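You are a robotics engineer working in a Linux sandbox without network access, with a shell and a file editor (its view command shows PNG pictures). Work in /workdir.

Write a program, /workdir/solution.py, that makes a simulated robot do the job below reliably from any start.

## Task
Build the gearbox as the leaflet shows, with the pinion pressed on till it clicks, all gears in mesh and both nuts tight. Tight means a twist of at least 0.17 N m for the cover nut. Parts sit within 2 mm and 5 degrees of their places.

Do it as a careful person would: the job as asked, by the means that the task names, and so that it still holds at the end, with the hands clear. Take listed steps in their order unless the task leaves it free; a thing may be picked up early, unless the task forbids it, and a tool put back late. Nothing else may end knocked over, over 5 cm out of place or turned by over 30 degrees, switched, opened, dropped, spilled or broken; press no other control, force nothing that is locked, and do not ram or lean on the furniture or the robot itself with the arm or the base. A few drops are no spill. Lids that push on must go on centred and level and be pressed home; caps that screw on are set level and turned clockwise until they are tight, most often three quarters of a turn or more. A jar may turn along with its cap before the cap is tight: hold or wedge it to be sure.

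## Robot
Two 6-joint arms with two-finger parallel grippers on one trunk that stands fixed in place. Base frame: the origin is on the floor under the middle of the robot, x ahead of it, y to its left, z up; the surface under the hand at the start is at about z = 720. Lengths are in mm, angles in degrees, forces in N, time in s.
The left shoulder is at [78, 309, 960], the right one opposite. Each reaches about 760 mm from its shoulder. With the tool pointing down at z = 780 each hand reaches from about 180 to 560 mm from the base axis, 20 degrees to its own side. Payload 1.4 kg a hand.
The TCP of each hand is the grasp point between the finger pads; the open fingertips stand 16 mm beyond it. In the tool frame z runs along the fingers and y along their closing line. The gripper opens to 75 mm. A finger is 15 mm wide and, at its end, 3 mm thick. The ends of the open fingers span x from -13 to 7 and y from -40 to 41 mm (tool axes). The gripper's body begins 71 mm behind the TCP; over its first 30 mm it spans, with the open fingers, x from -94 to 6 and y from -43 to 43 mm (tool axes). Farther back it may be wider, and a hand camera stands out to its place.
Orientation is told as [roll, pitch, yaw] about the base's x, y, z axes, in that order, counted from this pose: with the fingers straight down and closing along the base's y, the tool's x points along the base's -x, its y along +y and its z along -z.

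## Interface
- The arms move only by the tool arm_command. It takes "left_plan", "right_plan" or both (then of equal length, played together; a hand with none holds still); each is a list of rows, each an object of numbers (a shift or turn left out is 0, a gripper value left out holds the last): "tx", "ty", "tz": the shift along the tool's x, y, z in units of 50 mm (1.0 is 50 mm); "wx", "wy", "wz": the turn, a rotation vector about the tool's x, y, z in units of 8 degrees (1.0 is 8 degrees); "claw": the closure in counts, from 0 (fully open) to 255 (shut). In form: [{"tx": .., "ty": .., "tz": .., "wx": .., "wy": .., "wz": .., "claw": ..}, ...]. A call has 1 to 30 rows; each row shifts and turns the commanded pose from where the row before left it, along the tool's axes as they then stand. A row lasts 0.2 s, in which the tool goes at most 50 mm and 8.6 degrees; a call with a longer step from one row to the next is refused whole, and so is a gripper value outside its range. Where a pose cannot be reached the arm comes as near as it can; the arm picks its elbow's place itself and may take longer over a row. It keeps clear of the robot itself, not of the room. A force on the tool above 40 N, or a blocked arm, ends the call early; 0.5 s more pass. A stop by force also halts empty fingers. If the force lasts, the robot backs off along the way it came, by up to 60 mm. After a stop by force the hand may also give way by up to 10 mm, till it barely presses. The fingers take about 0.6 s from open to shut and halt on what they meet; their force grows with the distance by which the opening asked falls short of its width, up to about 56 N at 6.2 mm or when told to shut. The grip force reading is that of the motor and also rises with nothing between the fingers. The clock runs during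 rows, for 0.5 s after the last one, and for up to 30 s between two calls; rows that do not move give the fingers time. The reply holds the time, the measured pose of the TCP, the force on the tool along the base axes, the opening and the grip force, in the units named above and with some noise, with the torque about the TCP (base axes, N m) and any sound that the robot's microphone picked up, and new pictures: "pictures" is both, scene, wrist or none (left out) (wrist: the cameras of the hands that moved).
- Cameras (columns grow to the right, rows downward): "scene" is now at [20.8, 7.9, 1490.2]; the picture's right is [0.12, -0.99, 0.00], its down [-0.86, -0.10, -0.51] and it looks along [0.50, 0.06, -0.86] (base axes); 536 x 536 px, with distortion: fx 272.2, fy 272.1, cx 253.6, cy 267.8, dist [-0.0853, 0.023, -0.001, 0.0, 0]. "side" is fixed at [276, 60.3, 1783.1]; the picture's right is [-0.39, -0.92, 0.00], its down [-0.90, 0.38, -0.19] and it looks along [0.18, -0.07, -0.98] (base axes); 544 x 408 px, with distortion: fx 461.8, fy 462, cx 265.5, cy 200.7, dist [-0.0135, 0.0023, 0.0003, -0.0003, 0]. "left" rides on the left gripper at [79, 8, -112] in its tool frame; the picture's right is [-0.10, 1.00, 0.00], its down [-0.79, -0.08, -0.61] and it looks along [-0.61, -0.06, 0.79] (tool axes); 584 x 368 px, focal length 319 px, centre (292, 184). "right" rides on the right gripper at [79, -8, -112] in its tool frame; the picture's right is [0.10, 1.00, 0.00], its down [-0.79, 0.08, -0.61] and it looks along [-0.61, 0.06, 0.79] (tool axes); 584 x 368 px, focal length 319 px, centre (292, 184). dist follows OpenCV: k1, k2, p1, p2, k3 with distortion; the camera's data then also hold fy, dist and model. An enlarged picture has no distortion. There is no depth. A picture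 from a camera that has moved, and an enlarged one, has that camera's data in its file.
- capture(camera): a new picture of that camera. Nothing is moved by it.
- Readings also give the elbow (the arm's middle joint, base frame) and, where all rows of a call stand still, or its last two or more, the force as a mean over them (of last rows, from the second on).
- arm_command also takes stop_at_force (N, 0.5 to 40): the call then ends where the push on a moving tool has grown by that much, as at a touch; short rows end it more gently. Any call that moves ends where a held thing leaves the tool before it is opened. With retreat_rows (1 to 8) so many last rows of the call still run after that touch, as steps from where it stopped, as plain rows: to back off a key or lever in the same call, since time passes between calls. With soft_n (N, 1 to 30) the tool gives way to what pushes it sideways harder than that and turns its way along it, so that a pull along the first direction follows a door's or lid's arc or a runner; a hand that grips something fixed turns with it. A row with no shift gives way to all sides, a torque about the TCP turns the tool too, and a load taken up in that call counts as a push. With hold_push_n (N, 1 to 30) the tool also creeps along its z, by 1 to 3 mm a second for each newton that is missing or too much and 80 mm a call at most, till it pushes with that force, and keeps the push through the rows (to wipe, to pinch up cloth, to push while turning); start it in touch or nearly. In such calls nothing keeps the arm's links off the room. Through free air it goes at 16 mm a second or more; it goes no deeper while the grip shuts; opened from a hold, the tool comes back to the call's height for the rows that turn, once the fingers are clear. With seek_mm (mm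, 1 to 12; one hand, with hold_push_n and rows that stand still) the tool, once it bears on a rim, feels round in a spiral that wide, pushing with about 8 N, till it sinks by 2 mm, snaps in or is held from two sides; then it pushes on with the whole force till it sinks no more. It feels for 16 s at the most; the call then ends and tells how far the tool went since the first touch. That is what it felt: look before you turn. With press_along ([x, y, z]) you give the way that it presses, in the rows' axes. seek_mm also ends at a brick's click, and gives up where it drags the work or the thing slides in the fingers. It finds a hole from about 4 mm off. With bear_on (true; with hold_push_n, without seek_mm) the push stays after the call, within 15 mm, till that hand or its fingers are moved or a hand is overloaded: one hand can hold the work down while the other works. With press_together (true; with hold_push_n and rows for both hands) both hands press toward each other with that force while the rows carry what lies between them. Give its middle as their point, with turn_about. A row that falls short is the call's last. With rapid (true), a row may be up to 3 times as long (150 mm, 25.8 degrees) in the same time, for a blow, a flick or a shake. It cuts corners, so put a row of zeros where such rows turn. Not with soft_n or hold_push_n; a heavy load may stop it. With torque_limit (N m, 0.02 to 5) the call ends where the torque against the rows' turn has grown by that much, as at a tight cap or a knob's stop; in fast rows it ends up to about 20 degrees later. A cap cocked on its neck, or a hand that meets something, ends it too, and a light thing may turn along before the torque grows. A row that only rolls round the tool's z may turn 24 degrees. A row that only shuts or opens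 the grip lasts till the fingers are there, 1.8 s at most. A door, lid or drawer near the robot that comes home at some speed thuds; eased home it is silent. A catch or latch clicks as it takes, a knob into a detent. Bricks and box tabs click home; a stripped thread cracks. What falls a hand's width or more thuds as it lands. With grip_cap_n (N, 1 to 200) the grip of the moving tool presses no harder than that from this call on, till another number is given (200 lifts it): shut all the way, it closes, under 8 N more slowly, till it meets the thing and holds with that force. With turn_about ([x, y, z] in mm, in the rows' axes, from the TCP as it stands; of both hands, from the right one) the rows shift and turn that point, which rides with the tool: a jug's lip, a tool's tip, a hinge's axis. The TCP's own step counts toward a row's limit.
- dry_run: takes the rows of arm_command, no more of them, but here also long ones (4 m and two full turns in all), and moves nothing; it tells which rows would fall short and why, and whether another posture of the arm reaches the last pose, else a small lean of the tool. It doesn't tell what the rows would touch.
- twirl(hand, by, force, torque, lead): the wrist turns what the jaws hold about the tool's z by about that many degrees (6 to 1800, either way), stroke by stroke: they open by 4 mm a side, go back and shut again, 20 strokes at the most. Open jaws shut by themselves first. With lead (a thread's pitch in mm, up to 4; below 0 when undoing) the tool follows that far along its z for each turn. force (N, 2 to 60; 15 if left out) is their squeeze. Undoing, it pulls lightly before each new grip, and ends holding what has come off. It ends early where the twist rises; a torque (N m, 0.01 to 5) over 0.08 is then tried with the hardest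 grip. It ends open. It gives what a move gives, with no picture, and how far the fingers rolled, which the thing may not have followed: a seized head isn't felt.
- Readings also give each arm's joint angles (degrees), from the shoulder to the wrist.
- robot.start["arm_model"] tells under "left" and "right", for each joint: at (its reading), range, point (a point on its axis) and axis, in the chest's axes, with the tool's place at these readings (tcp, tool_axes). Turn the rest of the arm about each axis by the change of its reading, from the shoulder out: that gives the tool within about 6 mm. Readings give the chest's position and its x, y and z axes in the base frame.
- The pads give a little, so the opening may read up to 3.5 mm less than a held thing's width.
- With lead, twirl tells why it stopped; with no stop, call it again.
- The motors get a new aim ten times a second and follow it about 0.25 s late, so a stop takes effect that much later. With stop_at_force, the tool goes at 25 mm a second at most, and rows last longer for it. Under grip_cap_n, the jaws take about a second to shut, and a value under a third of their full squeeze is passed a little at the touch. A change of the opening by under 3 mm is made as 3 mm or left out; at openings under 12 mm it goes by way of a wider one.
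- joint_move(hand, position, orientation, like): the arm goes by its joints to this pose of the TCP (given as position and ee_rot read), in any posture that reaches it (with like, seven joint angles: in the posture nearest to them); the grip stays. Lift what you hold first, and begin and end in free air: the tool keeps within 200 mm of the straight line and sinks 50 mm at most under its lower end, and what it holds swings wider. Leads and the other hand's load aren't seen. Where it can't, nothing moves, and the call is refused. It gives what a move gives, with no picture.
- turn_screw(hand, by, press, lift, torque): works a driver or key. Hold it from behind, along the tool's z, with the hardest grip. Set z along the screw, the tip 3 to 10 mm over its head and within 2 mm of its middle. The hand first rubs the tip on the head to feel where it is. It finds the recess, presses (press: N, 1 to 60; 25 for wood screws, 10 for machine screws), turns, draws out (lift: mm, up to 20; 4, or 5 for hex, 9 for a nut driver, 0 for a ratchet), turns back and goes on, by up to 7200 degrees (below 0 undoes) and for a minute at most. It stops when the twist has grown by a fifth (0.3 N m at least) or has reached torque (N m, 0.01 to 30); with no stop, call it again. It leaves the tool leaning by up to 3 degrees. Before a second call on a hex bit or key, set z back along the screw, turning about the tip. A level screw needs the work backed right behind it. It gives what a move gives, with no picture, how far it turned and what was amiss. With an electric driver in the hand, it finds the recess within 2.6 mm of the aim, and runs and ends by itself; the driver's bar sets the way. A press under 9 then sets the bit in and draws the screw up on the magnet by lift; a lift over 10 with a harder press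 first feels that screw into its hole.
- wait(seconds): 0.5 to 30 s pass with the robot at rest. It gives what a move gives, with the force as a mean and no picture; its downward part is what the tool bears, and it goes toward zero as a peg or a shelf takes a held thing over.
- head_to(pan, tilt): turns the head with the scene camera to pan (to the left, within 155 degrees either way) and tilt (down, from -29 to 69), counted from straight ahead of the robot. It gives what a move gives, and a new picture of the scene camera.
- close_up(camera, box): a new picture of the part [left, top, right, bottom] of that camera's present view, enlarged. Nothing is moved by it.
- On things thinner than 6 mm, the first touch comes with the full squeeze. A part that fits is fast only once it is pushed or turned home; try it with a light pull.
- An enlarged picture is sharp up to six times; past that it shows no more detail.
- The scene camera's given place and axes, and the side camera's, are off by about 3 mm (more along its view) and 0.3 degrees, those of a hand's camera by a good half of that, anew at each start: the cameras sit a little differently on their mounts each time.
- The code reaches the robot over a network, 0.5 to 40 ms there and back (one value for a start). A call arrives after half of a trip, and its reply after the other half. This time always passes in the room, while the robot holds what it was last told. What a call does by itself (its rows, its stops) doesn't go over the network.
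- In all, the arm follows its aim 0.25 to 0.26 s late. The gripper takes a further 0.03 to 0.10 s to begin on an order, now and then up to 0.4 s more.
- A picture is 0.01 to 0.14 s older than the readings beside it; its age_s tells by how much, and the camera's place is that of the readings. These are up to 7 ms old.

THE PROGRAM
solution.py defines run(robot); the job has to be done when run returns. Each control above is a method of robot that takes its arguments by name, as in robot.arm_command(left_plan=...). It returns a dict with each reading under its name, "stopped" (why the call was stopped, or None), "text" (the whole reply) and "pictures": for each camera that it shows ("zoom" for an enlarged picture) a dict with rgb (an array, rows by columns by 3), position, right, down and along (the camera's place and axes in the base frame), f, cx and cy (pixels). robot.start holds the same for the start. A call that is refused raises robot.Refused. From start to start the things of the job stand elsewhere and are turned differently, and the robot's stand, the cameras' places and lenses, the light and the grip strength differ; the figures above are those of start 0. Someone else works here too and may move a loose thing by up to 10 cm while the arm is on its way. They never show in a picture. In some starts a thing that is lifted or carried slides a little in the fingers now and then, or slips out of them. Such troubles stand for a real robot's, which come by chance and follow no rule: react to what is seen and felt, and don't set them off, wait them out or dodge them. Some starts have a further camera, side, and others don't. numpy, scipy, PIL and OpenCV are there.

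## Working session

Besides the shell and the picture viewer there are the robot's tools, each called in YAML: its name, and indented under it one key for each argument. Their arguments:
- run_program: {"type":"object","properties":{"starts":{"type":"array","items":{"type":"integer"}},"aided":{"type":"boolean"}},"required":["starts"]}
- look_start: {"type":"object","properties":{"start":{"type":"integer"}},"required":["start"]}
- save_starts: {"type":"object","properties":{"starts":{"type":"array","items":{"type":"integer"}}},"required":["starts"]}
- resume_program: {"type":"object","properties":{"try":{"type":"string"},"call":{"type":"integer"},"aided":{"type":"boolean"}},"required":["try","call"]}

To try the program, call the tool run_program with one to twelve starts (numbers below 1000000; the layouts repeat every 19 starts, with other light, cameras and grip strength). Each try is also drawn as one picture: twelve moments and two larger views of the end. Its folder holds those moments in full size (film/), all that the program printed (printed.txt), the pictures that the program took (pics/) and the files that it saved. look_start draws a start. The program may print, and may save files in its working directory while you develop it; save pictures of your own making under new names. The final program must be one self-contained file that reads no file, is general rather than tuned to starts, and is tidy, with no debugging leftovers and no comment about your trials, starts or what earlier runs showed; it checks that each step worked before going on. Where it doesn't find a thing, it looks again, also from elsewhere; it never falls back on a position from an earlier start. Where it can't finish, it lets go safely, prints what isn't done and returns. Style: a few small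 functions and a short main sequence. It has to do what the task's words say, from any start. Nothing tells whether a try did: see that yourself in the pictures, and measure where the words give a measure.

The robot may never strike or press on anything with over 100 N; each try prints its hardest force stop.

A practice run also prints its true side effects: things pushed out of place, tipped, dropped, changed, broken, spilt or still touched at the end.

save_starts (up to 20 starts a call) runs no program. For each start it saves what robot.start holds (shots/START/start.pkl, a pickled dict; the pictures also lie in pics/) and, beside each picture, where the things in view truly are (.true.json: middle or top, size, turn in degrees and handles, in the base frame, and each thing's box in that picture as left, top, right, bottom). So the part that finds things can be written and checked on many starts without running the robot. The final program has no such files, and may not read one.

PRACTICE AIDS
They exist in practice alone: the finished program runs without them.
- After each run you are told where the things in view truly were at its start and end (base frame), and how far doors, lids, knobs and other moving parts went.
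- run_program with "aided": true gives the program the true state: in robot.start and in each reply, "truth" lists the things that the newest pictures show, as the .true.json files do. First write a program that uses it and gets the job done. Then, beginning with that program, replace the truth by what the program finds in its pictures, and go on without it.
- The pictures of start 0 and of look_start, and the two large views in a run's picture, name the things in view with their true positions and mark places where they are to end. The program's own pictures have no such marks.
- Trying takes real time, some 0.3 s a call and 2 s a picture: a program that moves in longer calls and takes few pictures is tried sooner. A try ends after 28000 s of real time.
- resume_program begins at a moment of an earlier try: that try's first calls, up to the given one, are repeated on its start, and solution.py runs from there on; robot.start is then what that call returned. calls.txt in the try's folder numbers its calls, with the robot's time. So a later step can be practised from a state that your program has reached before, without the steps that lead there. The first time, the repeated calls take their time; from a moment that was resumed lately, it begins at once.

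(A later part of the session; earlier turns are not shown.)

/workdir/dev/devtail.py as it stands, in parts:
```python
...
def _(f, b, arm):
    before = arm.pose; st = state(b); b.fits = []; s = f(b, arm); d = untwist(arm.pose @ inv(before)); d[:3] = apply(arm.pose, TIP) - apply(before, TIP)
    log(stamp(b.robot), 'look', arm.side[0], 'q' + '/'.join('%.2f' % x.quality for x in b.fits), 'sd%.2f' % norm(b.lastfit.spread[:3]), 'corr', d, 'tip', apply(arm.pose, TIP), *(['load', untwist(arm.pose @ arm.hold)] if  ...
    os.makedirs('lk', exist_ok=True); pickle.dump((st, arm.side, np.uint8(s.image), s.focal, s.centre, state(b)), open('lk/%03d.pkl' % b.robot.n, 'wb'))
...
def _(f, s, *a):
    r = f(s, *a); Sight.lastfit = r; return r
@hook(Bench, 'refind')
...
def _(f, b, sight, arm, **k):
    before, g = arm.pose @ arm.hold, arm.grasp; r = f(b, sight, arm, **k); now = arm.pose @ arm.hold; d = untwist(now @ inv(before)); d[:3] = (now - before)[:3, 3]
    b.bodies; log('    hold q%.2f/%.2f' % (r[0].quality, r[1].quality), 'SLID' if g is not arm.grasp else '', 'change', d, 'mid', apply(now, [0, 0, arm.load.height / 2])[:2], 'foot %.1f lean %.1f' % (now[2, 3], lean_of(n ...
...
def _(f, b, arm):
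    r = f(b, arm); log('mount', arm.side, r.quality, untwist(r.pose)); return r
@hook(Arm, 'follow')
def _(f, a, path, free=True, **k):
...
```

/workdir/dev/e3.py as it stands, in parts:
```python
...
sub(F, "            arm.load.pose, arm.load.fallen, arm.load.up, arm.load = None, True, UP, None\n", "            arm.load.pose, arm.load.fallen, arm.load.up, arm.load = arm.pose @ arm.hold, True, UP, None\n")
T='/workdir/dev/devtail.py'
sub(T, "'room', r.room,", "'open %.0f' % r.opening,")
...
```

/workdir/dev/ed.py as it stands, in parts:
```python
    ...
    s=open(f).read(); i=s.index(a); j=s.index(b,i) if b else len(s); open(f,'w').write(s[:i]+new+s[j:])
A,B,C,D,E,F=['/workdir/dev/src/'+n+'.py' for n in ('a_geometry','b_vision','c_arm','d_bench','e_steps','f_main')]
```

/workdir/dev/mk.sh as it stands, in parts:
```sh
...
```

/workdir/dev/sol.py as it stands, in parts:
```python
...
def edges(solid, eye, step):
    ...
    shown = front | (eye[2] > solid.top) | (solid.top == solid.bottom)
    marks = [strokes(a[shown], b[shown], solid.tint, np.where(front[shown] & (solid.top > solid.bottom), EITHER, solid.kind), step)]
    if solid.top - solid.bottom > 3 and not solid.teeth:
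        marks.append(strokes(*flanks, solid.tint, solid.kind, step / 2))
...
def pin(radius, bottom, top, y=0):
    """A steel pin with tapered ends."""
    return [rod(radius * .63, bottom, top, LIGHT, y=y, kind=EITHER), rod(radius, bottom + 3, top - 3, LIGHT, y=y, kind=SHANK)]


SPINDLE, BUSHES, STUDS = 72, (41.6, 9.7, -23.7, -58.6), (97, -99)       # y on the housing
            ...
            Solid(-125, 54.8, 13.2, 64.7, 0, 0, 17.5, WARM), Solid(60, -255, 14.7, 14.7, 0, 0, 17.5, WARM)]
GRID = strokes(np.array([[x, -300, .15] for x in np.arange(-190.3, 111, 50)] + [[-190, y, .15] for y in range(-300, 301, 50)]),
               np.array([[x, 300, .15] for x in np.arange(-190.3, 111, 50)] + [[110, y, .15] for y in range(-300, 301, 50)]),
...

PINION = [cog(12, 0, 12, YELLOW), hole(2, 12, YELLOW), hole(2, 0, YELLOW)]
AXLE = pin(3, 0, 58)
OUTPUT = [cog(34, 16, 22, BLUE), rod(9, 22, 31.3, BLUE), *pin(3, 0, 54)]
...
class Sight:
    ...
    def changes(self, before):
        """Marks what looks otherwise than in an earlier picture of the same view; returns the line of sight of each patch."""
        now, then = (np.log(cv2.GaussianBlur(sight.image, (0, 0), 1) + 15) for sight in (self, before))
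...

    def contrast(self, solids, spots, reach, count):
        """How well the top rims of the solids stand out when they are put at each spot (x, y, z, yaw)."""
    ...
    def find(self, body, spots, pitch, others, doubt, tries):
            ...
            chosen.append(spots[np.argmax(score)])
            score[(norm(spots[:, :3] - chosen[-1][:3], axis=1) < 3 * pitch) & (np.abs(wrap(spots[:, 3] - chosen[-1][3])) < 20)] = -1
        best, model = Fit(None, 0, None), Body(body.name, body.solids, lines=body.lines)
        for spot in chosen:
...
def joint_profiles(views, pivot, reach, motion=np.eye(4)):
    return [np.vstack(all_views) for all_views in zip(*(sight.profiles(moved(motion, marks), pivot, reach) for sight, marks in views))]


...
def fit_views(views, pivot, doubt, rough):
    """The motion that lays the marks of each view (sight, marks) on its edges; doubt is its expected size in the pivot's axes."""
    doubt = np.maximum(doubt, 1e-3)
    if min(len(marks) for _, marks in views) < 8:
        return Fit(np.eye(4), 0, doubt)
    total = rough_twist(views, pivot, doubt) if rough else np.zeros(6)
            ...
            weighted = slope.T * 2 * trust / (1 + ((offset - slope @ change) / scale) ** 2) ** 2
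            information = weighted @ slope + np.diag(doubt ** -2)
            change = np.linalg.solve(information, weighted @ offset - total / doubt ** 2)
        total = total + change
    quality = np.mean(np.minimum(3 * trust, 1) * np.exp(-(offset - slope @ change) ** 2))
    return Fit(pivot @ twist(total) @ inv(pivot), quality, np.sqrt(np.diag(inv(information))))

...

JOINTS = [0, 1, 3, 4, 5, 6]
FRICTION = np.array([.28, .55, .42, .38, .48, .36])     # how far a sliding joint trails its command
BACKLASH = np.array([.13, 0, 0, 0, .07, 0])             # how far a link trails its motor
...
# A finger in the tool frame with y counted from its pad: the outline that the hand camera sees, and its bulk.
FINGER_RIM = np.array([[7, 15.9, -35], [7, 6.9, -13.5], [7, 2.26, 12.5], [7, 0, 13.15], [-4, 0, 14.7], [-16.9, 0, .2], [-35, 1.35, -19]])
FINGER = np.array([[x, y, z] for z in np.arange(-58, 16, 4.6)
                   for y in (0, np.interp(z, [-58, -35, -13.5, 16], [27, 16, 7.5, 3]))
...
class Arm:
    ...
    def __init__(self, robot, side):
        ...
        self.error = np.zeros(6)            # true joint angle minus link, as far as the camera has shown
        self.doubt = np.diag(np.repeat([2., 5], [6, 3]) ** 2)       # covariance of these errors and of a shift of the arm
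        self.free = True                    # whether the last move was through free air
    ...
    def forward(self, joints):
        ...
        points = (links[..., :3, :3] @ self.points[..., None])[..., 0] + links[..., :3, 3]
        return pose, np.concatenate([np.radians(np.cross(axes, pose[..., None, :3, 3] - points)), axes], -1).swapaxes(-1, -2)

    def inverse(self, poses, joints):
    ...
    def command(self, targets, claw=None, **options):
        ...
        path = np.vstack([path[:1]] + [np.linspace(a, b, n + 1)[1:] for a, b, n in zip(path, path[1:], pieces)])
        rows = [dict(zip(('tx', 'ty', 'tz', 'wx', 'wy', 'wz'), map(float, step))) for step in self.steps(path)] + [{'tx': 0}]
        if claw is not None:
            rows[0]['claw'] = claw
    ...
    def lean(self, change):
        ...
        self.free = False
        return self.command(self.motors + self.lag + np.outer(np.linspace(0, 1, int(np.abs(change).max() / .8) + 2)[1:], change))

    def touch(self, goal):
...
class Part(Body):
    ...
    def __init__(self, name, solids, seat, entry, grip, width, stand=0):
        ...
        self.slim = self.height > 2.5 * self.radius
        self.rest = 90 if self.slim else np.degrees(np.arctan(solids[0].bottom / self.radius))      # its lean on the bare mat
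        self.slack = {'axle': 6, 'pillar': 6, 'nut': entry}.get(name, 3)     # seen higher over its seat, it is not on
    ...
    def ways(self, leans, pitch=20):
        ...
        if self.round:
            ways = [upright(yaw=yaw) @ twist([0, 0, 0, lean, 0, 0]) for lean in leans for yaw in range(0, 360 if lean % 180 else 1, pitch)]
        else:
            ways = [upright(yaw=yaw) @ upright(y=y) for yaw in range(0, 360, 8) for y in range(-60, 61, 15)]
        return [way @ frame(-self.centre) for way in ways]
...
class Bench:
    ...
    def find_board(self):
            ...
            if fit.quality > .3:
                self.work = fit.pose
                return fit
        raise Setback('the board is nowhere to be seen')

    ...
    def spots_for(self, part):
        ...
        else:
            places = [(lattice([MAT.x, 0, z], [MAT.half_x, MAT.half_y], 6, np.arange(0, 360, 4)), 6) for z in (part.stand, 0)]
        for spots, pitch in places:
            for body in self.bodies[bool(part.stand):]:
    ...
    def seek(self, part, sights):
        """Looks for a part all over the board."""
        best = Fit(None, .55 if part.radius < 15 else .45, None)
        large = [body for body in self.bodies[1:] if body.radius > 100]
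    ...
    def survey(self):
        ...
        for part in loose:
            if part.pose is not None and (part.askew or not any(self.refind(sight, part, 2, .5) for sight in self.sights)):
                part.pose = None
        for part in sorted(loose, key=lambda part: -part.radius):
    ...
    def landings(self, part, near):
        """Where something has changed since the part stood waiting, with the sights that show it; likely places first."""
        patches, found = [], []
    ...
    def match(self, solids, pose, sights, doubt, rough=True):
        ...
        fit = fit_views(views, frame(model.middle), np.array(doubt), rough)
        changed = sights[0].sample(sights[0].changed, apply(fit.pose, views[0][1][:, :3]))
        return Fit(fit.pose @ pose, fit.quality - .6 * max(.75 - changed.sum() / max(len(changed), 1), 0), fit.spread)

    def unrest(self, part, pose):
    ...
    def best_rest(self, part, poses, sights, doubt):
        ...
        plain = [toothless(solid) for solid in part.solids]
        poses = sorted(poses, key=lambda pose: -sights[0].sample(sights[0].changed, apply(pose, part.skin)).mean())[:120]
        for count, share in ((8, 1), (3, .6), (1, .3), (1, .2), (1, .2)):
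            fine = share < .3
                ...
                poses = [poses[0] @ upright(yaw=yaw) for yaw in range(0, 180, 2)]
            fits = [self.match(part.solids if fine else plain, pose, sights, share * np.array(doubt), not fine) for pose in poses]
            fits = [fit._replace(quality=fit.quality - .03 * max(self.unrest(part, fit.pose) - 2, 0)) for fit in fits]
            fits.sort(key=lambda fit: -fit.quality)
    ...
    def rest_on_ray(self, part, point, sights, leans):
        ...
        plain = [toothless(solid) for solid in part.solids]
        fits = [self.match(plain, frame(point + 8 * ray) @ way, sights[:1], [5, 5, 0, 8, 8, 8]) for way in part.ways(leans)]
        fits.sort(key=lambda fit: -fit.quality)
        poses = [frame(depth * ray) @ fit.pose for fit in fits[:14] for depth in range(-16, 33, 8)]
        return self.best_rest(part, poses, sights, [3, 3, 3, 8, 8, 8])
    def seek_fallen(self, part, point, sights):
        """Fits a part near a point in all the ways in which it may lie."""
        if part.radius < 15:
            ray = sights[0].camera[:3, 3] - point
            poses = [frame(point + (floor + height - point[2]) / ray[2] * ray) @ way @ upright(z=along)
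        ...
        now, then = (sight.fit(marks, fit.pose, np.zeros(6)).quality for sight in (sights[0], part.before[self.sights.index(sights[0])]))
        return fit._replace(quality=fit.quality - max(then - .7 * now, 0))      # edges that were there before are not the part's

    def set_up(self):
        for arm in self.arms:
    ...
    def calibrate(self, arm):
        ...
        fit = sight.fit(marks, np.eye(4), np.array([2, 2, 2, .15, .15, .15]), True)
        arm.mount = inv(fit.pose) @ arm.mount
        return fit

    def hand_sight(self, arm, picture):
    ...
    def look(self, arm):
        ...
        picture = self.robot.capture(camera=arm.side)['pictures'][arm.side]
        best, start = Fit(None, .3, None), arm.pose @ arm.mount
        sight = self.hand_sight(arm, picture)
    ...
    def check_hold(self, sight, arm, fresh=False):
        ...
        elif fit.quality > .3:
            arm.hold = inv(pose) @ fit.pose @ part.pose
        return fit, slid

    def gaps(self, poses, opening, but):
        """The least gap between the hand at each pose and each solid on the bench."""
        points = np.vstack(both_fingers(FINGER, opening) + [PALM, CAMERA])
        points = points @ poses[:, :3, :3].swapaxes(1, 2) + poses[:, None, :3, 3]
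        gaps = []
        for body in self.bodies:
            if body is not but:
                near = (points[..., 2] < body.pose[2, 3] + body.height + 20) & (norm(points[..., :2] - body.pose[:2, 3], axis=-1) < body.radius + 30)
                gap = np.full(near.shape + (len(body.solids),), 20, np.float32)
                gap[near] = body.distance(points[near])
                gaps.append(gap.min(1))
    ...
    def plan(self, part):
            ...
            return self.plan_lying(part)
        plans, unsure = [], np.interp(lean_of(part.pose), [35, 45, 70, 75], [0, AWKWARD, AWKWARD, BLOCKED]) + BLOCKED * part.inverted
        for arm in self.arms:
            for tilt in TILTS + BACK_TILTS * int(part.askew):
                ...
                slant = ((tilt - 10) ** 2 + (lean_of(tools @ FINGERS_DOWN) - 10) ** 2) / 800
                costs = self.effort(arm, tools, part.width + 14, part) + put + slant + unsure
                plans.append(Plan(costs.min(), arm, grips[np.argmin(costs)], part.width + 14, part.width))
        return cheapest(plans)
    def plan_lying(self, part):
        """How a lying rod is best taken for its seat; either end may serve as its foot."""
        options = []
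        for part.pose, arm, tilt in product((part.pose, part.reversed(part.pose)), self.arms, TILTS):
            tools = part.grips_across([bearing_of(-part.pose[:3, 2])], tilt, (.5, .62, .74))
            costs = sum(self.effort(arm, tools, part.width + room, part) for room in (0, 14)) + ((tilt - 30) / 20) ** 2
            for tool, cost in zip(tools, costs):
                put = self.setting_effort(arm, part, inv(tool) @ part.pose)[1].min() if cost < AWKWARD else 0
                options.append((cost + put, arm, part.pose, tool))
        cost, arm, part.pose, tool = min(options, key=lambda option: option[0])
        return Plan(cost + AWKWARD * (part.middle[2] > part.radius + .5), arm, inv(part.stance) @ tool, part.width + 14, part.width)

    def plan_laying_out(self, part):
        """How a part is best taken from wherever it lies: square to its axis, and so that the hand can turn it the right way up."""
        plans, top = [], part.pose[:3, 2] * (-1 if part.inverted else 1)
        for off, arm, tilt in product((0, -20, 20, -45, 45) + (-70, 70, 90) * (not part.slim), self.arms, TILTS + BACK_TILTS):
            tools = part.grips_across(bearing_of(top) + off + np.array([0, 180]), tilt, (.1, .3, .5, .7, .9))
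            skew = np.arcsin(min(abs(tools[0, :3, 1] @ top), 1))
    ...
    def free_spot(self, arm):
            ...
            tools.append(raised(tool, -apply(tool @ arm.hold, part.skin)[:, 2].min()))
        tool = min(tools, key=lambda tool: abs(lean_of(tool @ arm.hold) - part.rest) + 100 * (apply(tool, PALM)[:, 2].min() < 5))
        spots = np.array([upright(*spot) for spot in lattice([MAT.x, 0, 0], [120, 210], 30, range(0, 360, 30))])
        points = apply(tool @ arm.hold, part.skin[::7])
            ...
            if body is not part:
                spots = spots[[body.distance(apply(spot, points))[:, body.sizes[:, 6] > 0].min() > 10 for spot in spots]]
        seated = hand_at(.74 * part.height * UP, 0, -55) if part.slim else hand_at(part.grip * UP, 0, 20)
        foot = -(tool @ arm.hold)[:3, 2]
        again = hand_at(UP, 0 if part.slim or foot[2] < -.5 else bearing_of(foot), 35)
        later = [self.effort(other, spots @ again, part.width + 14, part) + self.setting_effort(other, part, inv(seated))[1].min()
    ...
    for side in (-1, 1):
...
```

```bash
cd /workdir/dev; cat > /tmp/t1.py <<'E'
import sys; sys.path.insert(0,'/workdir/dev')
from ed import *
sub(A,"""    marks = [strokes(a[shown], b[shown], solid.tint, np.where(front[shown] & (solid.top > solid.bottom), EITHER, solid.kind), step)]
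""","""    kinds = np.where(front & (solid.top > solid.bottom), EITHER, solid.kind)
    marks = [strokes(a[shown], b[shown], solid.tint, kinds[shown], step)]
""")
sub(A,"""    return [rod(radius * .63, bottom, top, LIGHT, y=y, kind=EITHER), rod(radius, bottom + 3, top - 3, LIGHT, y=y, kind=SHANK)]
""","""    return [rod(radius * .63, bottom, top, LIGHT, y=y, kind=EITHER),
            rod(radius, bottom + 3, top - 3, LIGHT, y=y, kind=SHANK)]
""")
between(A,"GRID = strokes(","\nPINION =","""GRID_LINES = np.array([[[x, -300, .15], [x, 300, .15]] for x in np.arange(-190.3, 111, 50)]
                      + [[[-190, y, .15], [110, y, .15]] for y in range(-300, 301, 50)])
GRID = strokes(GRID_LINES[:, 0], GRID_LINES[:, 1], LIGHT, RIDGE, 10)
""")
sub(B,'"""Marks what looks otherwise than in an earlier picture of the same view; returns the line of sight of each patch."""','"""Marks what has changed since an earlier picture of the same view; returns the ray to each patch."""')
sub(B,"""            score[(norm(spots[:, :3] - chosen[-1][:3], axis=1) < 3 * pitch) & (np.abs(wrap(spots[:, 3] - chosen[-1][3])) < 20)] = -1
""","""            apart = spots - chosen[-1]
            score[(norm(apart[:, :3], axis=1) < 3 * pitch) & (np.abs(wrap(apart[:, 3])) < 20)] = -1
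""")
sub(B,"""    return [np.vstack(all_views) for all_views in zip(*(sight.profiles(moved(motion, marks), pivot, reach) for sight, marks in views))]
""","""    strengths, slopes = zip(*(sight.profiles(moved(motion, marks), pivot, reach) for sight, marks in views))
    return np.vstack(strengths), np.vstack(slopes)
""")
sub(B,'''"""The motion that lays the marks of each view (sight, marks) on its edges; doubt is its expected size in the pivot's axes."""''','''"""The motion that lays the marks of each view (sight, marks) on its edges; doubt is its likely size at the pivot."""''')
sub(C,"""[7, 0, 13.15], [-4, 0, 14.7], [-16.9""","""[7, 0, 13.15],
                       [-4, 0, 14.7], [-16.9""")
sub(C,"""** 2)       # covariance of these errors and of a shift of the arm""","""** 2)       # covariance of these errors and of the work frame""")
sub(C,"""        return pose, np.concatenate([np.radians(np.cross(axes, pose[..., None, :3, 3] - points)), axes], -1).swapaxes(-1, -2)
""","""        shifts = np.radians(np.cross(axes, pose[..., None, :3, 3] - points))
        return pose, np.concatenate([shifts, axes], -1).swapaxes(-1, -2)
""")
sub(C,"""        rows = [dict(zip(('tx', 'ty', 'tz', 'wx', 'wy', 'wz'), map(float, step))) for step in self.steps(path)] + [{'tx': 0}]
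""","""        rows = [dict(zip(ROW, map(float, step))) for step in self.steps(path)] + [{'tx': 0}]
""")
sub(C,"""JOINTS = [0, 1, 3, 4, 5, 6]
""","""ROW = 'tx', 'ty', 'tz', 'wx', 'wy', 'wz'
JOINTS = [0, 1, 3, 4, 5, 6]
""")
sub(C,"""        return self.command(self.motors + self.lag + np.outer(np.linspace(0, 1, int(np.abs(change).max() / .8) + 2)[1:], change))
""","""        shares = np.linspace(0, 1, int(np.abs(change).max() / .8) + 2)[1:]
        return self.command(self.motors + self.lag + np.outer(shares, change))
""")
sub(D,"""/ self.radius))      # its lean on the bare mat""","""/ self.radius))     # lean on the mat""")
sub(D,"""            ways = [upright(yaw=yaw) @ twist([0, 0, 0, lean, 0, 0]) for lean in leans for yaw in range(0, 360 if lean % 180 else 1, pitch)]
""","""            ways = [upright(yaw=yaw) @ twist([0, 0, 0, lean, 0, 0])
                    for lean in leans for yaw in range(0, 360 if lean % 180 else 1, pitch)]
""")
sub(D,"""np.arange(0, 360, 4)), 6) for z in (part.stand, 0)]""","""np.arange(0, 360, 4)), 6)
                      for z in (part.stand, 0)]""")
sub(D,"""            if part.pose is not None and (part.askew or not any(self.refind(sight, part, 2, .5) for sight in self.sights)):
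""","""            if part.pose is None or part.askew or not any(self.refind(sight, part, 2, .5) for sight in self.sights):
""")
sub(D,'"""Where something has changed since the part stood waiting, with the sights that show it; likely places first."""','"""Where something has changed since the part stood waiting, and in which sight; likely places first."""')
sub(D,"""        poses = sorted(poses, key=lambda pose: -sights[0].sample(sights[0].changed, apply(pose, part.skin)).mean())[:120]
""","""        poses = sorted(poses, key=lambda pose: -sights[0].change_at(apply(pose, part.skin)))[:120]
""")
sub(D,"""        changed = sights[0].sample(sights[0].changed, apply(fit.pose, views[0][1][:, :3]))
        return Fit(fit.pose @ pose, fit.quality - .6 * max(.75 - changed.sum() / max(len(changed), 1), 0), fit.spread)
""","""        changed = sights[0].change_at(apply(fit.pose, views[0][1][:, :3]))
        return Fit(fit.pose @ pose, fit.quality - .6 * max(.75 - changed, 0), fit.spread)
""")
sub(B,"""    def contrast(self, solids""","""    def change_at(self, points):
        \"\"\"The share of the points at which the picture has changed.\"\"\"
        return self.sample(self.changed, points).sum() / max(len(points), 1)

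    def contrast(self, solids""")
sub(D,"""            fits = [self.match(part.solids if fine else plain, pose, sights, share * np.array(doubt), not fine) for pose in poses]
""","""            solids = part.solids if fine else plain
            fits = [self.match(solids, pose, sights, share * np.array(doubt), not fine) for pose in poses]
""")
sub(D,"""        fits = [self.match(plain, frame(point + 8 * ray) @ way, sights[:1], [5, 5, 0, 8, 8, 8]) for way in part.ways(leans)]
        fits.sort(key=lambda fit: -fit.quality)
""","""        poses = [frame(point + 8 * ray) @ way for way in part.ways(leans)]
        fits = [self.match(plain, pose, sights[:1], [5, 5, 0, 8, 8, 8]) for pose in poses]
        fits.sort(key=lambda fit: -fit.quality)
""")
between(D,"""        if part.radius < 15:
            fit = fit._replace(pose=min(""","""    def set_up(self):""","""        pose = min(fit.pose, part.reversed(fit.pose), key=lean_of) if part.radius < 15 else fit.pose
        marks = sights[0].marks(Body('', part.solids, pose), self.bodies)
        before = part.before[self.sights.index(sights[0])]       # edges that show in it too are not the part's
        now, then = (sight.fit(marks, pose, np.zeros(6)).quality for sight in (sights[0], before))
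        sunk = -self.board.distance(apply(pose, part.skin))[:, 0].min()
        return Fit(raised(pose, np.clip(sunk, 0, 4)), fit.quality - max(then - .7 * now, 0), fit.spread)

""")
between(D,"""    def gaps(self, poses, opening, but):""","""                gap = np.full(""","""    def gaps(self, poses, opening, but):
        \"\"\"The least gap between the hand at each pose, at one opening or several, and each solid on the bench.\"\"\"
        fingers = [finger for width in np.atleast_1d(opening) for finger in both_fingers(FINGER, width)]
        points = np.vstack(fingers + [PALM, CAMERA]) @ poses[:, :3, :3].swapaxes(1, 2) + poses[:, None, :3, 3]
        gaps = []
        for body in self.bodies:
            if body is not but:
                off = points - body.pose[:3, 3]
                near = (off[..., 2] < body.height + 20) & (norm(off[..., :2], axis=-1) < body.radius + 30)
""")
sub(D,"""        plans, unsure = [], np.interp(lean_of(part.pose), [35, 45, 70, 75], [0, AWKWARD, AWKWARD, BLOCKED]) + BLOCKED * part.inverted
""","""        unsure = np.interp(lean_of(part.pose), [35, 45, 70, 75], [0, AWKWARD, AWKWARD, BLOCKED]) + BLOCKED * part.inverted
        plans = []
""")
sub(D,"""                costs = self.effort(arm, tools, part.width + 14, part) + put + slant + unsure
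""","""                costs = self.effort(arm, tools, (part.width, part.width + 14), part) + put + slant + unsure
""")
between(D,"""        options = []
        for part.pose, arm, tilt in""","""    def plan_laying_out""","""        options = []
        for pose in (part.pose, part.reversed(part.pose)):
            part.pose = pose
            for arm, tilt in product(self.arms, TILTS):
                tools = part.grips_across([bearing_of(-pose[:3, 2])], tilt, (.5, .62, .74))
                costs = sum(self.effort(arm, tools, part.width + room, part) for room in (0, 14))
                for tool, cost in zip(tools, costs + ((tilt - 30) / 20) ** 2):
                    put = self.setting_effort(arm, part, inv(tool) @ pose)[1].min() if cost < AWKWARD else 0
                    options.append((cost + put, arm, pose, tool))
        cost, arm, part.pose, tool = min(options, key=lambda option: option[0])
        propped = part.middle[2] > part.radius + .5
        return Plan(cost + AWKWARD * propped, arm, inv(part.stance) @ tool, part.width + 14, part.width)

""")
sub(D,'"""How a part is best taken from wherever it lies: square to its axis, and so that the hand can turn it the right way up."""','"""How a part is best taken as it lies: square to its axis, and so that the hand can turn it the right way up."""')
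sub(D,"""        for off, arm, tilt in product((0, -20, 20, -45, 45) + (-70, 70, 90) * (not part.slim), self.arms, TILTS + BACK_TILTS):
""","""        offs = (0, -20, 20, -45, 45) + (-70, 70, 90) * (not part.slim)
        for off, arm, tilt in product(offs, self.arms, TILTS + BACK_TILTS):
""")
sub(D,"""        tool = min(tools, key=lambda tool: abs(lean_of(tool @ arm.hold) - part.rest) + 100 * (apply(tool, PALM)[:, 2].min() < 5))
""","""        tool = min(tools, key=lambda tool: (apply(tool, PALM)[:, 2].min() < 5, abs(lean_of(tool @ arm.hold) - part.rest)))
""")
sub(D,"""                spots = spots[[body.distance(apply(spot, points))[:, body.sizes[:, 6] > 0].min() > 10 for spot in spots]]
""","""                standing = body.sizes[:, 6] > 0
                spots = spots[[body.distance(apply(spot, points))[:, standing].min() > 10 for spot in spots]]
""")
sub(D,"""        later = [self.effort(other, spots @ again, part.width + 14, part) + self.setting_effort(other, part, inv(seated))[1].min()
                 for other in self.arms]
""","""        later = [self.effort(other, spots @ again, part.width + 14, part)
                 + self.setting_effort(other, part, inv(seated))[1].min() for other in self.arms]
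""")
sub(E,"""        poses = np.array([upright(*point[:2], CARRY, side * heading) @ hand_at([-50 - 2 * tilt, 0, 0], 0, tilt) for heading, tilt in views])
        costs = np.array([bench.effort(arm, poses, 75, part) + (((views - [65, 0]) / 25) ** 2).sum(1) for arm in bench.arms])
""","""        poses = np.array([upright(*point[:2], CARRY, side * heading) @ hand_at([-50 - 2 * tilt, 0, 0], 0, tilt)
                          for heading, tilt in views])
        costs = np.array([bench.effort(arm, poses, 75, part) for arm in bench.arms])
        costs += (((views - [65, 0]) / 25) ** 2).sum(1)
""")
sub(E,'"""Sees anew where everything is. The head alone is not trusted with a fallen part, nor where a hand has just failed."""','"""Sees anew where everything is; the head alone is not trusted with a fallen part, nor where a hand failed."""')
sub(E,"""    arm.hold = arm.grasp = upright(y=-point[1]) @ turned(hold, point, hold[:3, 2] * [1, abs(hold[1, 2]) > .8, 1])      # the pads centre it
""","""    squared = turned(hold, point, hold[:3, 2] * [1, abs(hold[1, 2]) > .8, 1])       # the pads square and centre it
    arm.hold = arm.grasp = upright(y=-point[1]) @ squared
""")
E
python3 /tmp/t1.py && ./mk.sh && awk 'length > 120 {print FILENAME":"FNR": "length}' src/*.py; grep -n "spread" sol.py; cat u19.py | head -30; ls /tmp/cases*.pkl
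```

```text
src/b_vision.py:150: 121
src/d_bench.py:417: 122
src/d_bench.py:450: 121
src/d_bench.py:472: 122
247:Fit = namedtuple('Fit', 'pose quality spread')
377:    spread = np.median(norm(joint_profiles(views, pivot, 1)[1] * doubt, axis=1))
378:    reach = int(np.clip(3.5 * spread, 6, 90))
383:        soft = gaussian_filter1d(np.clip(strength - .3, 0, 1), max(.8, spread / 4 * .7 ** generation), axis=1)
924:        return Fit(fit.pose @ pose, fit.quality - .6 * max(.75 - changed, 0), fit.spread)
976:        return Fit(raised(pose, np.clip(sunk, 0, 4)), fit.quality - max(then - .7 * now, 0), fit.spread)
from u3 import *
def unpack(x):
    s=Sight(dict(rgb=x[0],f=x[2],cx=x[3][0]+.5,cy=x[3][1]+.5),x[1]); s.free=x[4]; return s
def fallen(f):
    d=f.split('/fa/')[0]; b=Bench(types.SimpleNamespace(start=load(d+'/st/start.pkl'))); i,st,p,S,T,B=load(f); b.work=st['work']
    for q,x in zip(b.parts,st['parts']): q.__dict__.update(x)
    for a,x in zip(b.arms,st['arms']): a.__dict__.update(x)
    S=[unpack(x) for x in S]; B=[unpack(x) for x in B]; k=int(np.argmin([norm(x.centre-S[0].centre) for x in B])); b.before=b.parts[i].before=[B[k]]; b.sights=[S[0]]; S[0].changes(B[k])
    return b,b.parts[i],p,S,T
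if __name__=='__main__':
  ims=[]
  for f in sorted(sum([glob.glob('/workdir/runs/%s*/fa/*.pkl'%r) for r in sys.argv[1:]],[])):
    b,part,p,S,T=fallen(f); fit=b.seek_fallen(part,p,S); c=apply(fit.pose,[0,0,part.height/2])
    q=[b.match(part.solids,fit.pose,[s],np.zeros(6),False).quality for s in b.before+S]
    print(f[14:],part.name,'q%.2f'%fit.quality,c,'lean %.0f'%lean_of(fit.pose),'per view',np.round(q,2).tolist(),min(T,key=lambda t:norm(np.array(t[1:3])-c[:2]))[1:] if T else '',flush=True)
    part.pose=fit.pose; ims+=[crop(s,[s.marks(part,b.bodies)],c,50,1.6) for s in (S*3)[:3]]
  sheet(ims,9)
/tmp/cases.pkl
/tmp/cases2.pkl
```

```bash
cd /workdir/dev; cat > /tmp/t2.py <<'E'
import sys; sys.path.insert(0,'/workdir/dev')
from ed import *
sub(B,"Fit = namedtuple('Fit', 'pose quality spread')","Fit = namedtuple('Fit', 'pose quality')")
sub(B,"Fit(None, 0, None)","Fit(None, 0)")
sub(B,"Fit(np.eye(4), 0, doubt)","Fit(np.eye(4), 0)")
sub(B,", quality, np.sqrt(np.diag(inv(information))))",", quality)")
sub(B,"""            information = weighted @ slope + np.diag(doubt ** -2)
            change = np.linalg.solve(information, weighted @ offset - total / doubt ** 2)
""","""            change = np.linalg.solve(weighted @ slope + np.diag(doubt ** -2), weighted @ offset - total / doubt ** 2)
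""")
sub(B,"doubt is its likely size at the pivot.","doubt is its likely size at the pivot.".replace("its likely size","its size"))
sub(D,"else .45, None)","else .45)")
sub(D,"max(.75 - changed, 0), fit.spread)","max(.75 - changed, 0))")
sub(D,"max(then - .7 * now, 0), fit.spread)","max(then - .7 * now, 0))")
sub(D,"Fit(None, .3, None)","Fit(None, .3)")
sub(E,"Fit(part.pose, .35, None)","Fit(part.pose, .35)")
sub(D,"""                self.work = fit.pose
                return fit
""","""                self.work = fit.pose
                return
""")
sub(D,"""        arm.mount = inv(fit.pose) @ arm.mount
        return fit
""","""        arm.mount = inv(fit.pose) @ arm.mount
""")
sub(D,"""            arm.hold = inv(pose) @ fit.pose @ part.pose
        return fit, slid
""","""            arm.hold = inv(pose) @ fit.pose @ part.pose
""")
sub(D,"""        unsure = np.interp(lean_of(part.pose), [35, 45, 70, 75], [0, AWKWARD, AWKWARD, BLOCKED]) + BLOCKED * part.inverted
""","""        unsure = BLOCKED if part.inverted else np.interp(lean_of(part.pose), [35, 45, 70, 75], [0, AWKWARD, AWKWARD, BLOCKED])
""") if 0 else None
sub(D,"""        unsure = np.interp(lean_of(part.pose), [35, 45, 70, 75], [0, AWKWARD, AWKWARD, BLOCKED]) + BLOCKED * part.inverted
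        plans = []
""","""        plans, lean = [], lean_of(part.pose)
        unsure = np.interp(lean, [35, 45, 70, 75], [0, AWKWARD, AWKWARD, BLOCKED]) + BLOCKED * part.inverted
""")
sub(D,'"""How a part is best taken as it lies: square to its axis, and so that the hand can turn it the right way up."""','"""How a part is best taken as it lies: square to its axis, and so that it can be turned the right way up."""')
sub(D,"""        tool = min(tools, key=lambda tool: (apply(tool, PALM)[:, 2].min() < 5, abs(lean_of(tool @ arm.hold) - part.rest)))
""","""        tool = min(tools, key=lambda at: (apply(at, PALM)[:, 2].min() < 5, abs(lean_of(at @ arm.hold) - part.rest)))
""")
T='/workdir/dev/devtail.py'
sub(T," 'sd%.2f' % norm(b.lastfit.spread[:3]),","")
sub(T,"    r = f(s, *a); Sight.lastfit = r; return r","    r = f(s, *a); Sight.lastfit = r; Sight.fits = getattr(Sight, 'fits', [])[-1:] + [r]; return r")
sub(T,"r = f(b, sight, arm, **k); now =","f(b, sight, arm, **k); r = [Sight.lastfit] * 2 if k else Sight.fits; now =")
sub(T,"r = f(b, arm); log('mount', arm.side, r.quality","f(b, arm); r = Sight.lastfit; log('mount', arm.side, r.quality")
E
python3 /tmp/t2.py && ./mk.sh && python3 - <<'E'
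import ast,re,collections
src=open('/workdir/dev/sol.py').read(); t=ast.parse(src)
names=collections.Counter(re.findall(r'[A-Za-z_]\w*',src))
defs=set()
for n in ast.walk(t):
    if isinstance(n,(ast.FunctionDef,ast.ClassDef)): defs.add(n.name)
    if isinstance(n,ast.Name) and isinstance(n.ctx,ast.Store): defs.add(n.id)
    if isinstance(n,ast.Attribute) and isinstance(n.ctx,ast.Store): defs.add(n.attr)
    if isinstance(n,ast.arg): defs.add(n.arg)
print('once',[d for d in defs if names[d]<2])
for f in ast.walk(t):
    if isinstance(f,ast.FunctionDef):
        st={n.id for n in ast.walk(f) if isinstance(n,ast.Name) and isinstance(n.ctx,ast.Store)}|{a.arg for a in ast.walk(f) if isinstance(a,ast.arg) for a in [a]}
        ld={n.id for n in ast.walk(f) if isinstance(n,ast.Name) and isinstance(n.ctx,ast.Load)}
        if st-ld-{'_','self'}: print(f.name,st-ld)
la={n.attr for n in ast.walk(t) if isinstance(n,ast.Attribute) and isinstance(n.ctx,ast.Load)}
print('attrs',{n.attr for n in ast.walk(t) if isinstance(n,ast.Attribute) and isinstance(n.ctx,ast.Store)}-la)
E
grep -n "arm.reply\|self.reply\|\.reply" sol.py; time python3 v9.py -p 2>&1 | tee /tmp/v9_new.txt | cut -c1-150
```

```text
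once ['run']
attrs {'reply'}
530:        self.motors, self.opening, self.reply = motors, reply[self.side + '_grip_width'], reply
Still running in the background as job /tmp/bash_jobs.1000/0e324ceec1e8 (pid 9089).
```

```bash
cat /tmp/bash_jobs.1000/0e324ceec1e8/rc 2>/dev/null; cut -c1-150 /tmp/v9_new.txt; ps aux | grep v9 | head -3
```

```text
0
0 pinion q0.63 err 0 lean 0 true 0 z 40 (21s) | plan 4
1 axle q0.62 err 0 lean 90 true 90 z 37 (16s) | plan 151 | out 12 l tilt 25 heading -31 skew 0 open 20 (4s)
2 white gear q0.65 err 0 lean 60 true 61 z 23 (34s) | plan 29 | out 4 l tilt 40 heading 1 skew 0 open 59 (8s)
3 white gear q0.69 err 0 lean 59 true 60 z 23 (33s) | plan 29 | out 3 l tilt 40 heading 0 skew 0 open 59 (8s)
4 yellow gear q0.52 err 0 lean 179 true 180 z -11 (35s) | plan inf | out inf l tilt -179 heading 24 skew 0 open 35 (4s)
5 blue gear q0.62 err 1 lean 13 true 13 z 27 (35s) | plan 2
6 pillar q0.50 err 2 lean 90 true 90 z 7 (13s) | plan 10
8 nut q0.33 err 9 lean 72 true 180 z 93 (11s)
9 nut q0.57 err 1 lean 37 true 143 z 11 (13s) | plan 410 | out 8 l tilt 30 heading -11 skew 0 open 37 (5s)
10 axle q0.60 err 0 lean 89 true 90 z 38 (10s) | plan 162 | out 4 l tilt 10 heading -2 skew 0 open 20 (5s)
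11 white gear q0.85 err 0 lean 138 true 137 z 13 (27s) | plan inf | out 30 r tilt 18 heading -0 skew 0 open 59 (5s)
12 yellow gear q0.71 err 0 lean 15 true 16 z 15 (28s) | plan 1
13 blue gear q-0.01 err 21 lean 64 true 127 z 7 (25s)
14 pillar q0.66 err 0 lean 90 true 90 z 7 (11s) | plan 9
16 nut q0.82 err 0 lean 18 true 18 z 88 (9s) | plan 2
17 nut q0.83 err 1 lean 9 true 9 z 87 (10s) | plan 5
18 pinion q0.62 err 1 lean 0 true 0 z 6 (19s) | plan 11
19 axle q0.50 err 2 lean 90 true 90 z 3 (17s) | plan 122 | out 13 l tilt -0 heading -99 skew 0 open 20 (6s)
20 white gear q0.57 err 0 lean 112 true 111 z 54 (33s) | plan inf | out 22 l tilt -0 heading 86 skew 0 open 59 (7s)
21 white gear q0.56 err 30 lean 112 true 0 z 54 (30s) | plan inf | out 22 l tilt 0 heading 85 skew 0 open 59 (7s)
22 yellow gear q0.53 err 0 lean 57 true 55 z 25 (34s) | plan 28 | out 23 l tilt 18 heading 65 skew 17 open 64 (8s)
23 yellow gear q0.46 err 1 lean 175 true 180 z 44 (35s) | plan inf | out 31 l tilt 40 heading -60 skew 5 open 63 (8s)
24 yellow gear q0.51 err 0 lean 61 true 63 z 25 (39s) | plan 28 | out 28 l tilt -26 heading 80 skew 0 open 35 (7s)
25 yellow gear q0.48 err 1 lean 67 true 65 z 26 (36s) | plan 30 | out 29 l tilt 18 heading 63 skew 18 open 64 (9s)
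27 nut q0.82 err 0 lean 24 true 24 z 9 (16s) | plan 124 | out 6 l tilt 30 heading -9 skew 0 open 37 (9s)
28 pinion q0.74 err 0 lean 0 true 180 z 6 (27s) | plan 4
29 pinion q0.74 err 0 lean 0 true 180 z 6 (33s) | plan 5
30 pinion q0.73 err 0 lean 0 true 180 z 6 (31s) | plan 5
31 axle q0.57 err 2 lean 90 true 100 z 37 (13s) | plan 56 | out 32 r tilt 40 heading 57 skew 20 open 29 (6s)
32 white gear q0.73 err 3 lean 29 true 179 z 86 (37s) | plan 2
33 yellow gear q0.62 err 0 lean 141 true 141 z 13 (39s) | plan 3531 | out 20 l tilt 25 heading 0 skew 0 open 62 (7s)
34 red gear q0.76 err 0 lean 13 true 12 z 14 (41s) | plan 1
35 blue gear q0.67 err 0 lean 33 true 33 z 24 (41s) | plan 3
36 pillar q0.70 err 0 lean 89 true 90 z 7 (18s) | plan 9
38 nut q0.78 err 3 lean 88 true 90 z 12 (17s) | plan 308 | out 6 l tilt 35 heading -104 skew 0 open 37 (7s)
39 nut q0.76 err 2 lean 87 true 90 z 12 (13s) | plan 278 | out 4 l tilt 35 heading -122 skew 0 open 37 (8s)
40 nut q0.75 err 2 lean 88 true 90 z 12 (13s) | plan 280 | out 4 l tilt 35 heading -121 skew 0 open 37 (8s)
41 nut q0.75 err 3 lean 87 true 90 z 11 (13s) | plan 283 | out 5 l tilt 35 heading -122 skew 0 open 37 (7s)
42 nut q0.83 err 0 lean 0 true 0 z 86 (10s) | plan 7
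43 pinion q0.42 err 0 lean 90 true 90 z -10 (32s) | plan 473 | out 39 l tilt 40 heading -28 skew 45 open 37 (7s)
44 axle q0.55 err 2 lean 90 true 90 z 3 (20s) | plan 10
45 axle q0.53 err 1 lean 90 true 90 z 3 (14s) | plan 114 | out 11 l tilt 10 heading -94 skew 0 open 20 (9s)
46 axle q0.47 err 1 lean 90 true 90 z 37 (13s) | plan 35 | out 11 l tilt 18 heading -13 skew 0 open 20 (7s)
47 pinion q0.69 err 0 lean 0 true 0 z 40 (22s) | plan 3
48 pinion q0.73 err 0 lean 0 true 0 z 40 (19s) | plan 10
49 pinion q0.55 err 1 lean 55 true 124 z -9 (31s) | plan 30 | out 1 l tilt 30 heading -26 skew 0 open 35 (10s)
50 axle q0.55 err 5 lean 90 true 90 z 3 (22s) | plan 19
51 axle q0.51 err 5 lean 90 true 90 z 3 (13s) | plan 260 | out 42 r tilt -15 heading -82 skew 20 open 29 (7s)
52 axle q0.39 err 34 lean 79 true 0 z 22 (12s) | plan 35 | out 2 r tilt 10 heading 86 skew 0 open 20 (9s)
53 axle q0.62 err 0 lean 90 true 90 z 37 (12s) | plan 253 | out 10 r tilt 10 heading -15 skew 0 open 20 (6s)
54 pinion q0.77 err 0 lean 0 true 0 z 40 (21s) | plan 4
55 pinion q0.49 err 0 lean 90 true 90 z 10 (22s) | plan 253 | out 52 l tilt 0 heading 7 skew 45 open 37 (7s)
56 axle q0.52 err 27 lean 65 true 0 z 21 (18s) | plan 28 | out 2 l tilt 18 heading -84 skew 0 open 20 (7s)
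57 axle q0.52 err 1 lean 6 true 6 z 32 (16s) | plan 1
58 axle q0.57 err 2 lean 90 true 90 z 3 (20s) | plan inf | out 25 l tilt 40 heading -5 skew 20 open 29 (3s)
59 axle q0.66 err 1 lean 90 true 90 z 37 (18s) | plan 35 | out 13 l tilt 30 heading -10 skew 0 open 20 (5s)
60 axle q0.67 err 2 lean 90 true 90 z 3 (17s) | plan 9
61 axle q0.63 err 0 lean 90 true 90 z 37 (14s) | plan 201 | out 18 r tilt 35 heading 11 skew 0 open 20 (4s)
62 pinion q0.67 err 1 lean 0 true 0 z 40 (20s) | plan 7
63 pinion q0.66 err 0 lean 0 true 180 z 40 (23s) | plan 4
64 pinion q0.43 err 1 lean 90 true 90 z 10 (26s) | plan 111 | out 9 r tilt 40 heading 56 skew 0 open 35 (8s)
65 axle q0.65 err 1 lean 88 true 86 z 40 (17s) | plan 28 | out 2 l tilt 18 heading 6 skew 0 open 20 (6s)
66 axle q0.50 err 10 lean 90 true 90 z 3 (20s) | plan 21
67 axle q0.69 err 0 lean 73 true 108 z 45 (18s) | plan 34 | out 7 l tilt 18 heading -60 skew 0 open 20 (5s)
agent     9262  0.0  0.0   4320  2672 ?        S    08:34   0:00 grep v9
```

```bash
cd /workdir/dev; cat > /tmp/t3.py <<'E'
import sys; sys.path.insert(0,'/workdir/dev')
from ed import *
sub(C,"self.motors, self.opening, self.reply = motors, reply[self.side + '_grip_width'], reply","self.motors, self.opening = motors, reply[self.side + '_grip_width']")
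sub('/workdir/dev/devtail.py',"@hook(Arm, 'follow')","@hook(Arm, 'read')\ndef _(f, a, reply):\n    f(a, reply); a.reply = reply\n@hook(Arm, 'follow')")
E
python3 /tmp/t3.py && ./mk.sh && cmp sol.py ../solution.py && wc -l ../solution.py && cp -r src src_v7 && grep -n "open(\|pickle\|truth" ../solution.py
```

```text
1560 ../solution.py
1189:FLEX = 1.5      # how much deeper than the truth the joints read while the hand bears on something
```

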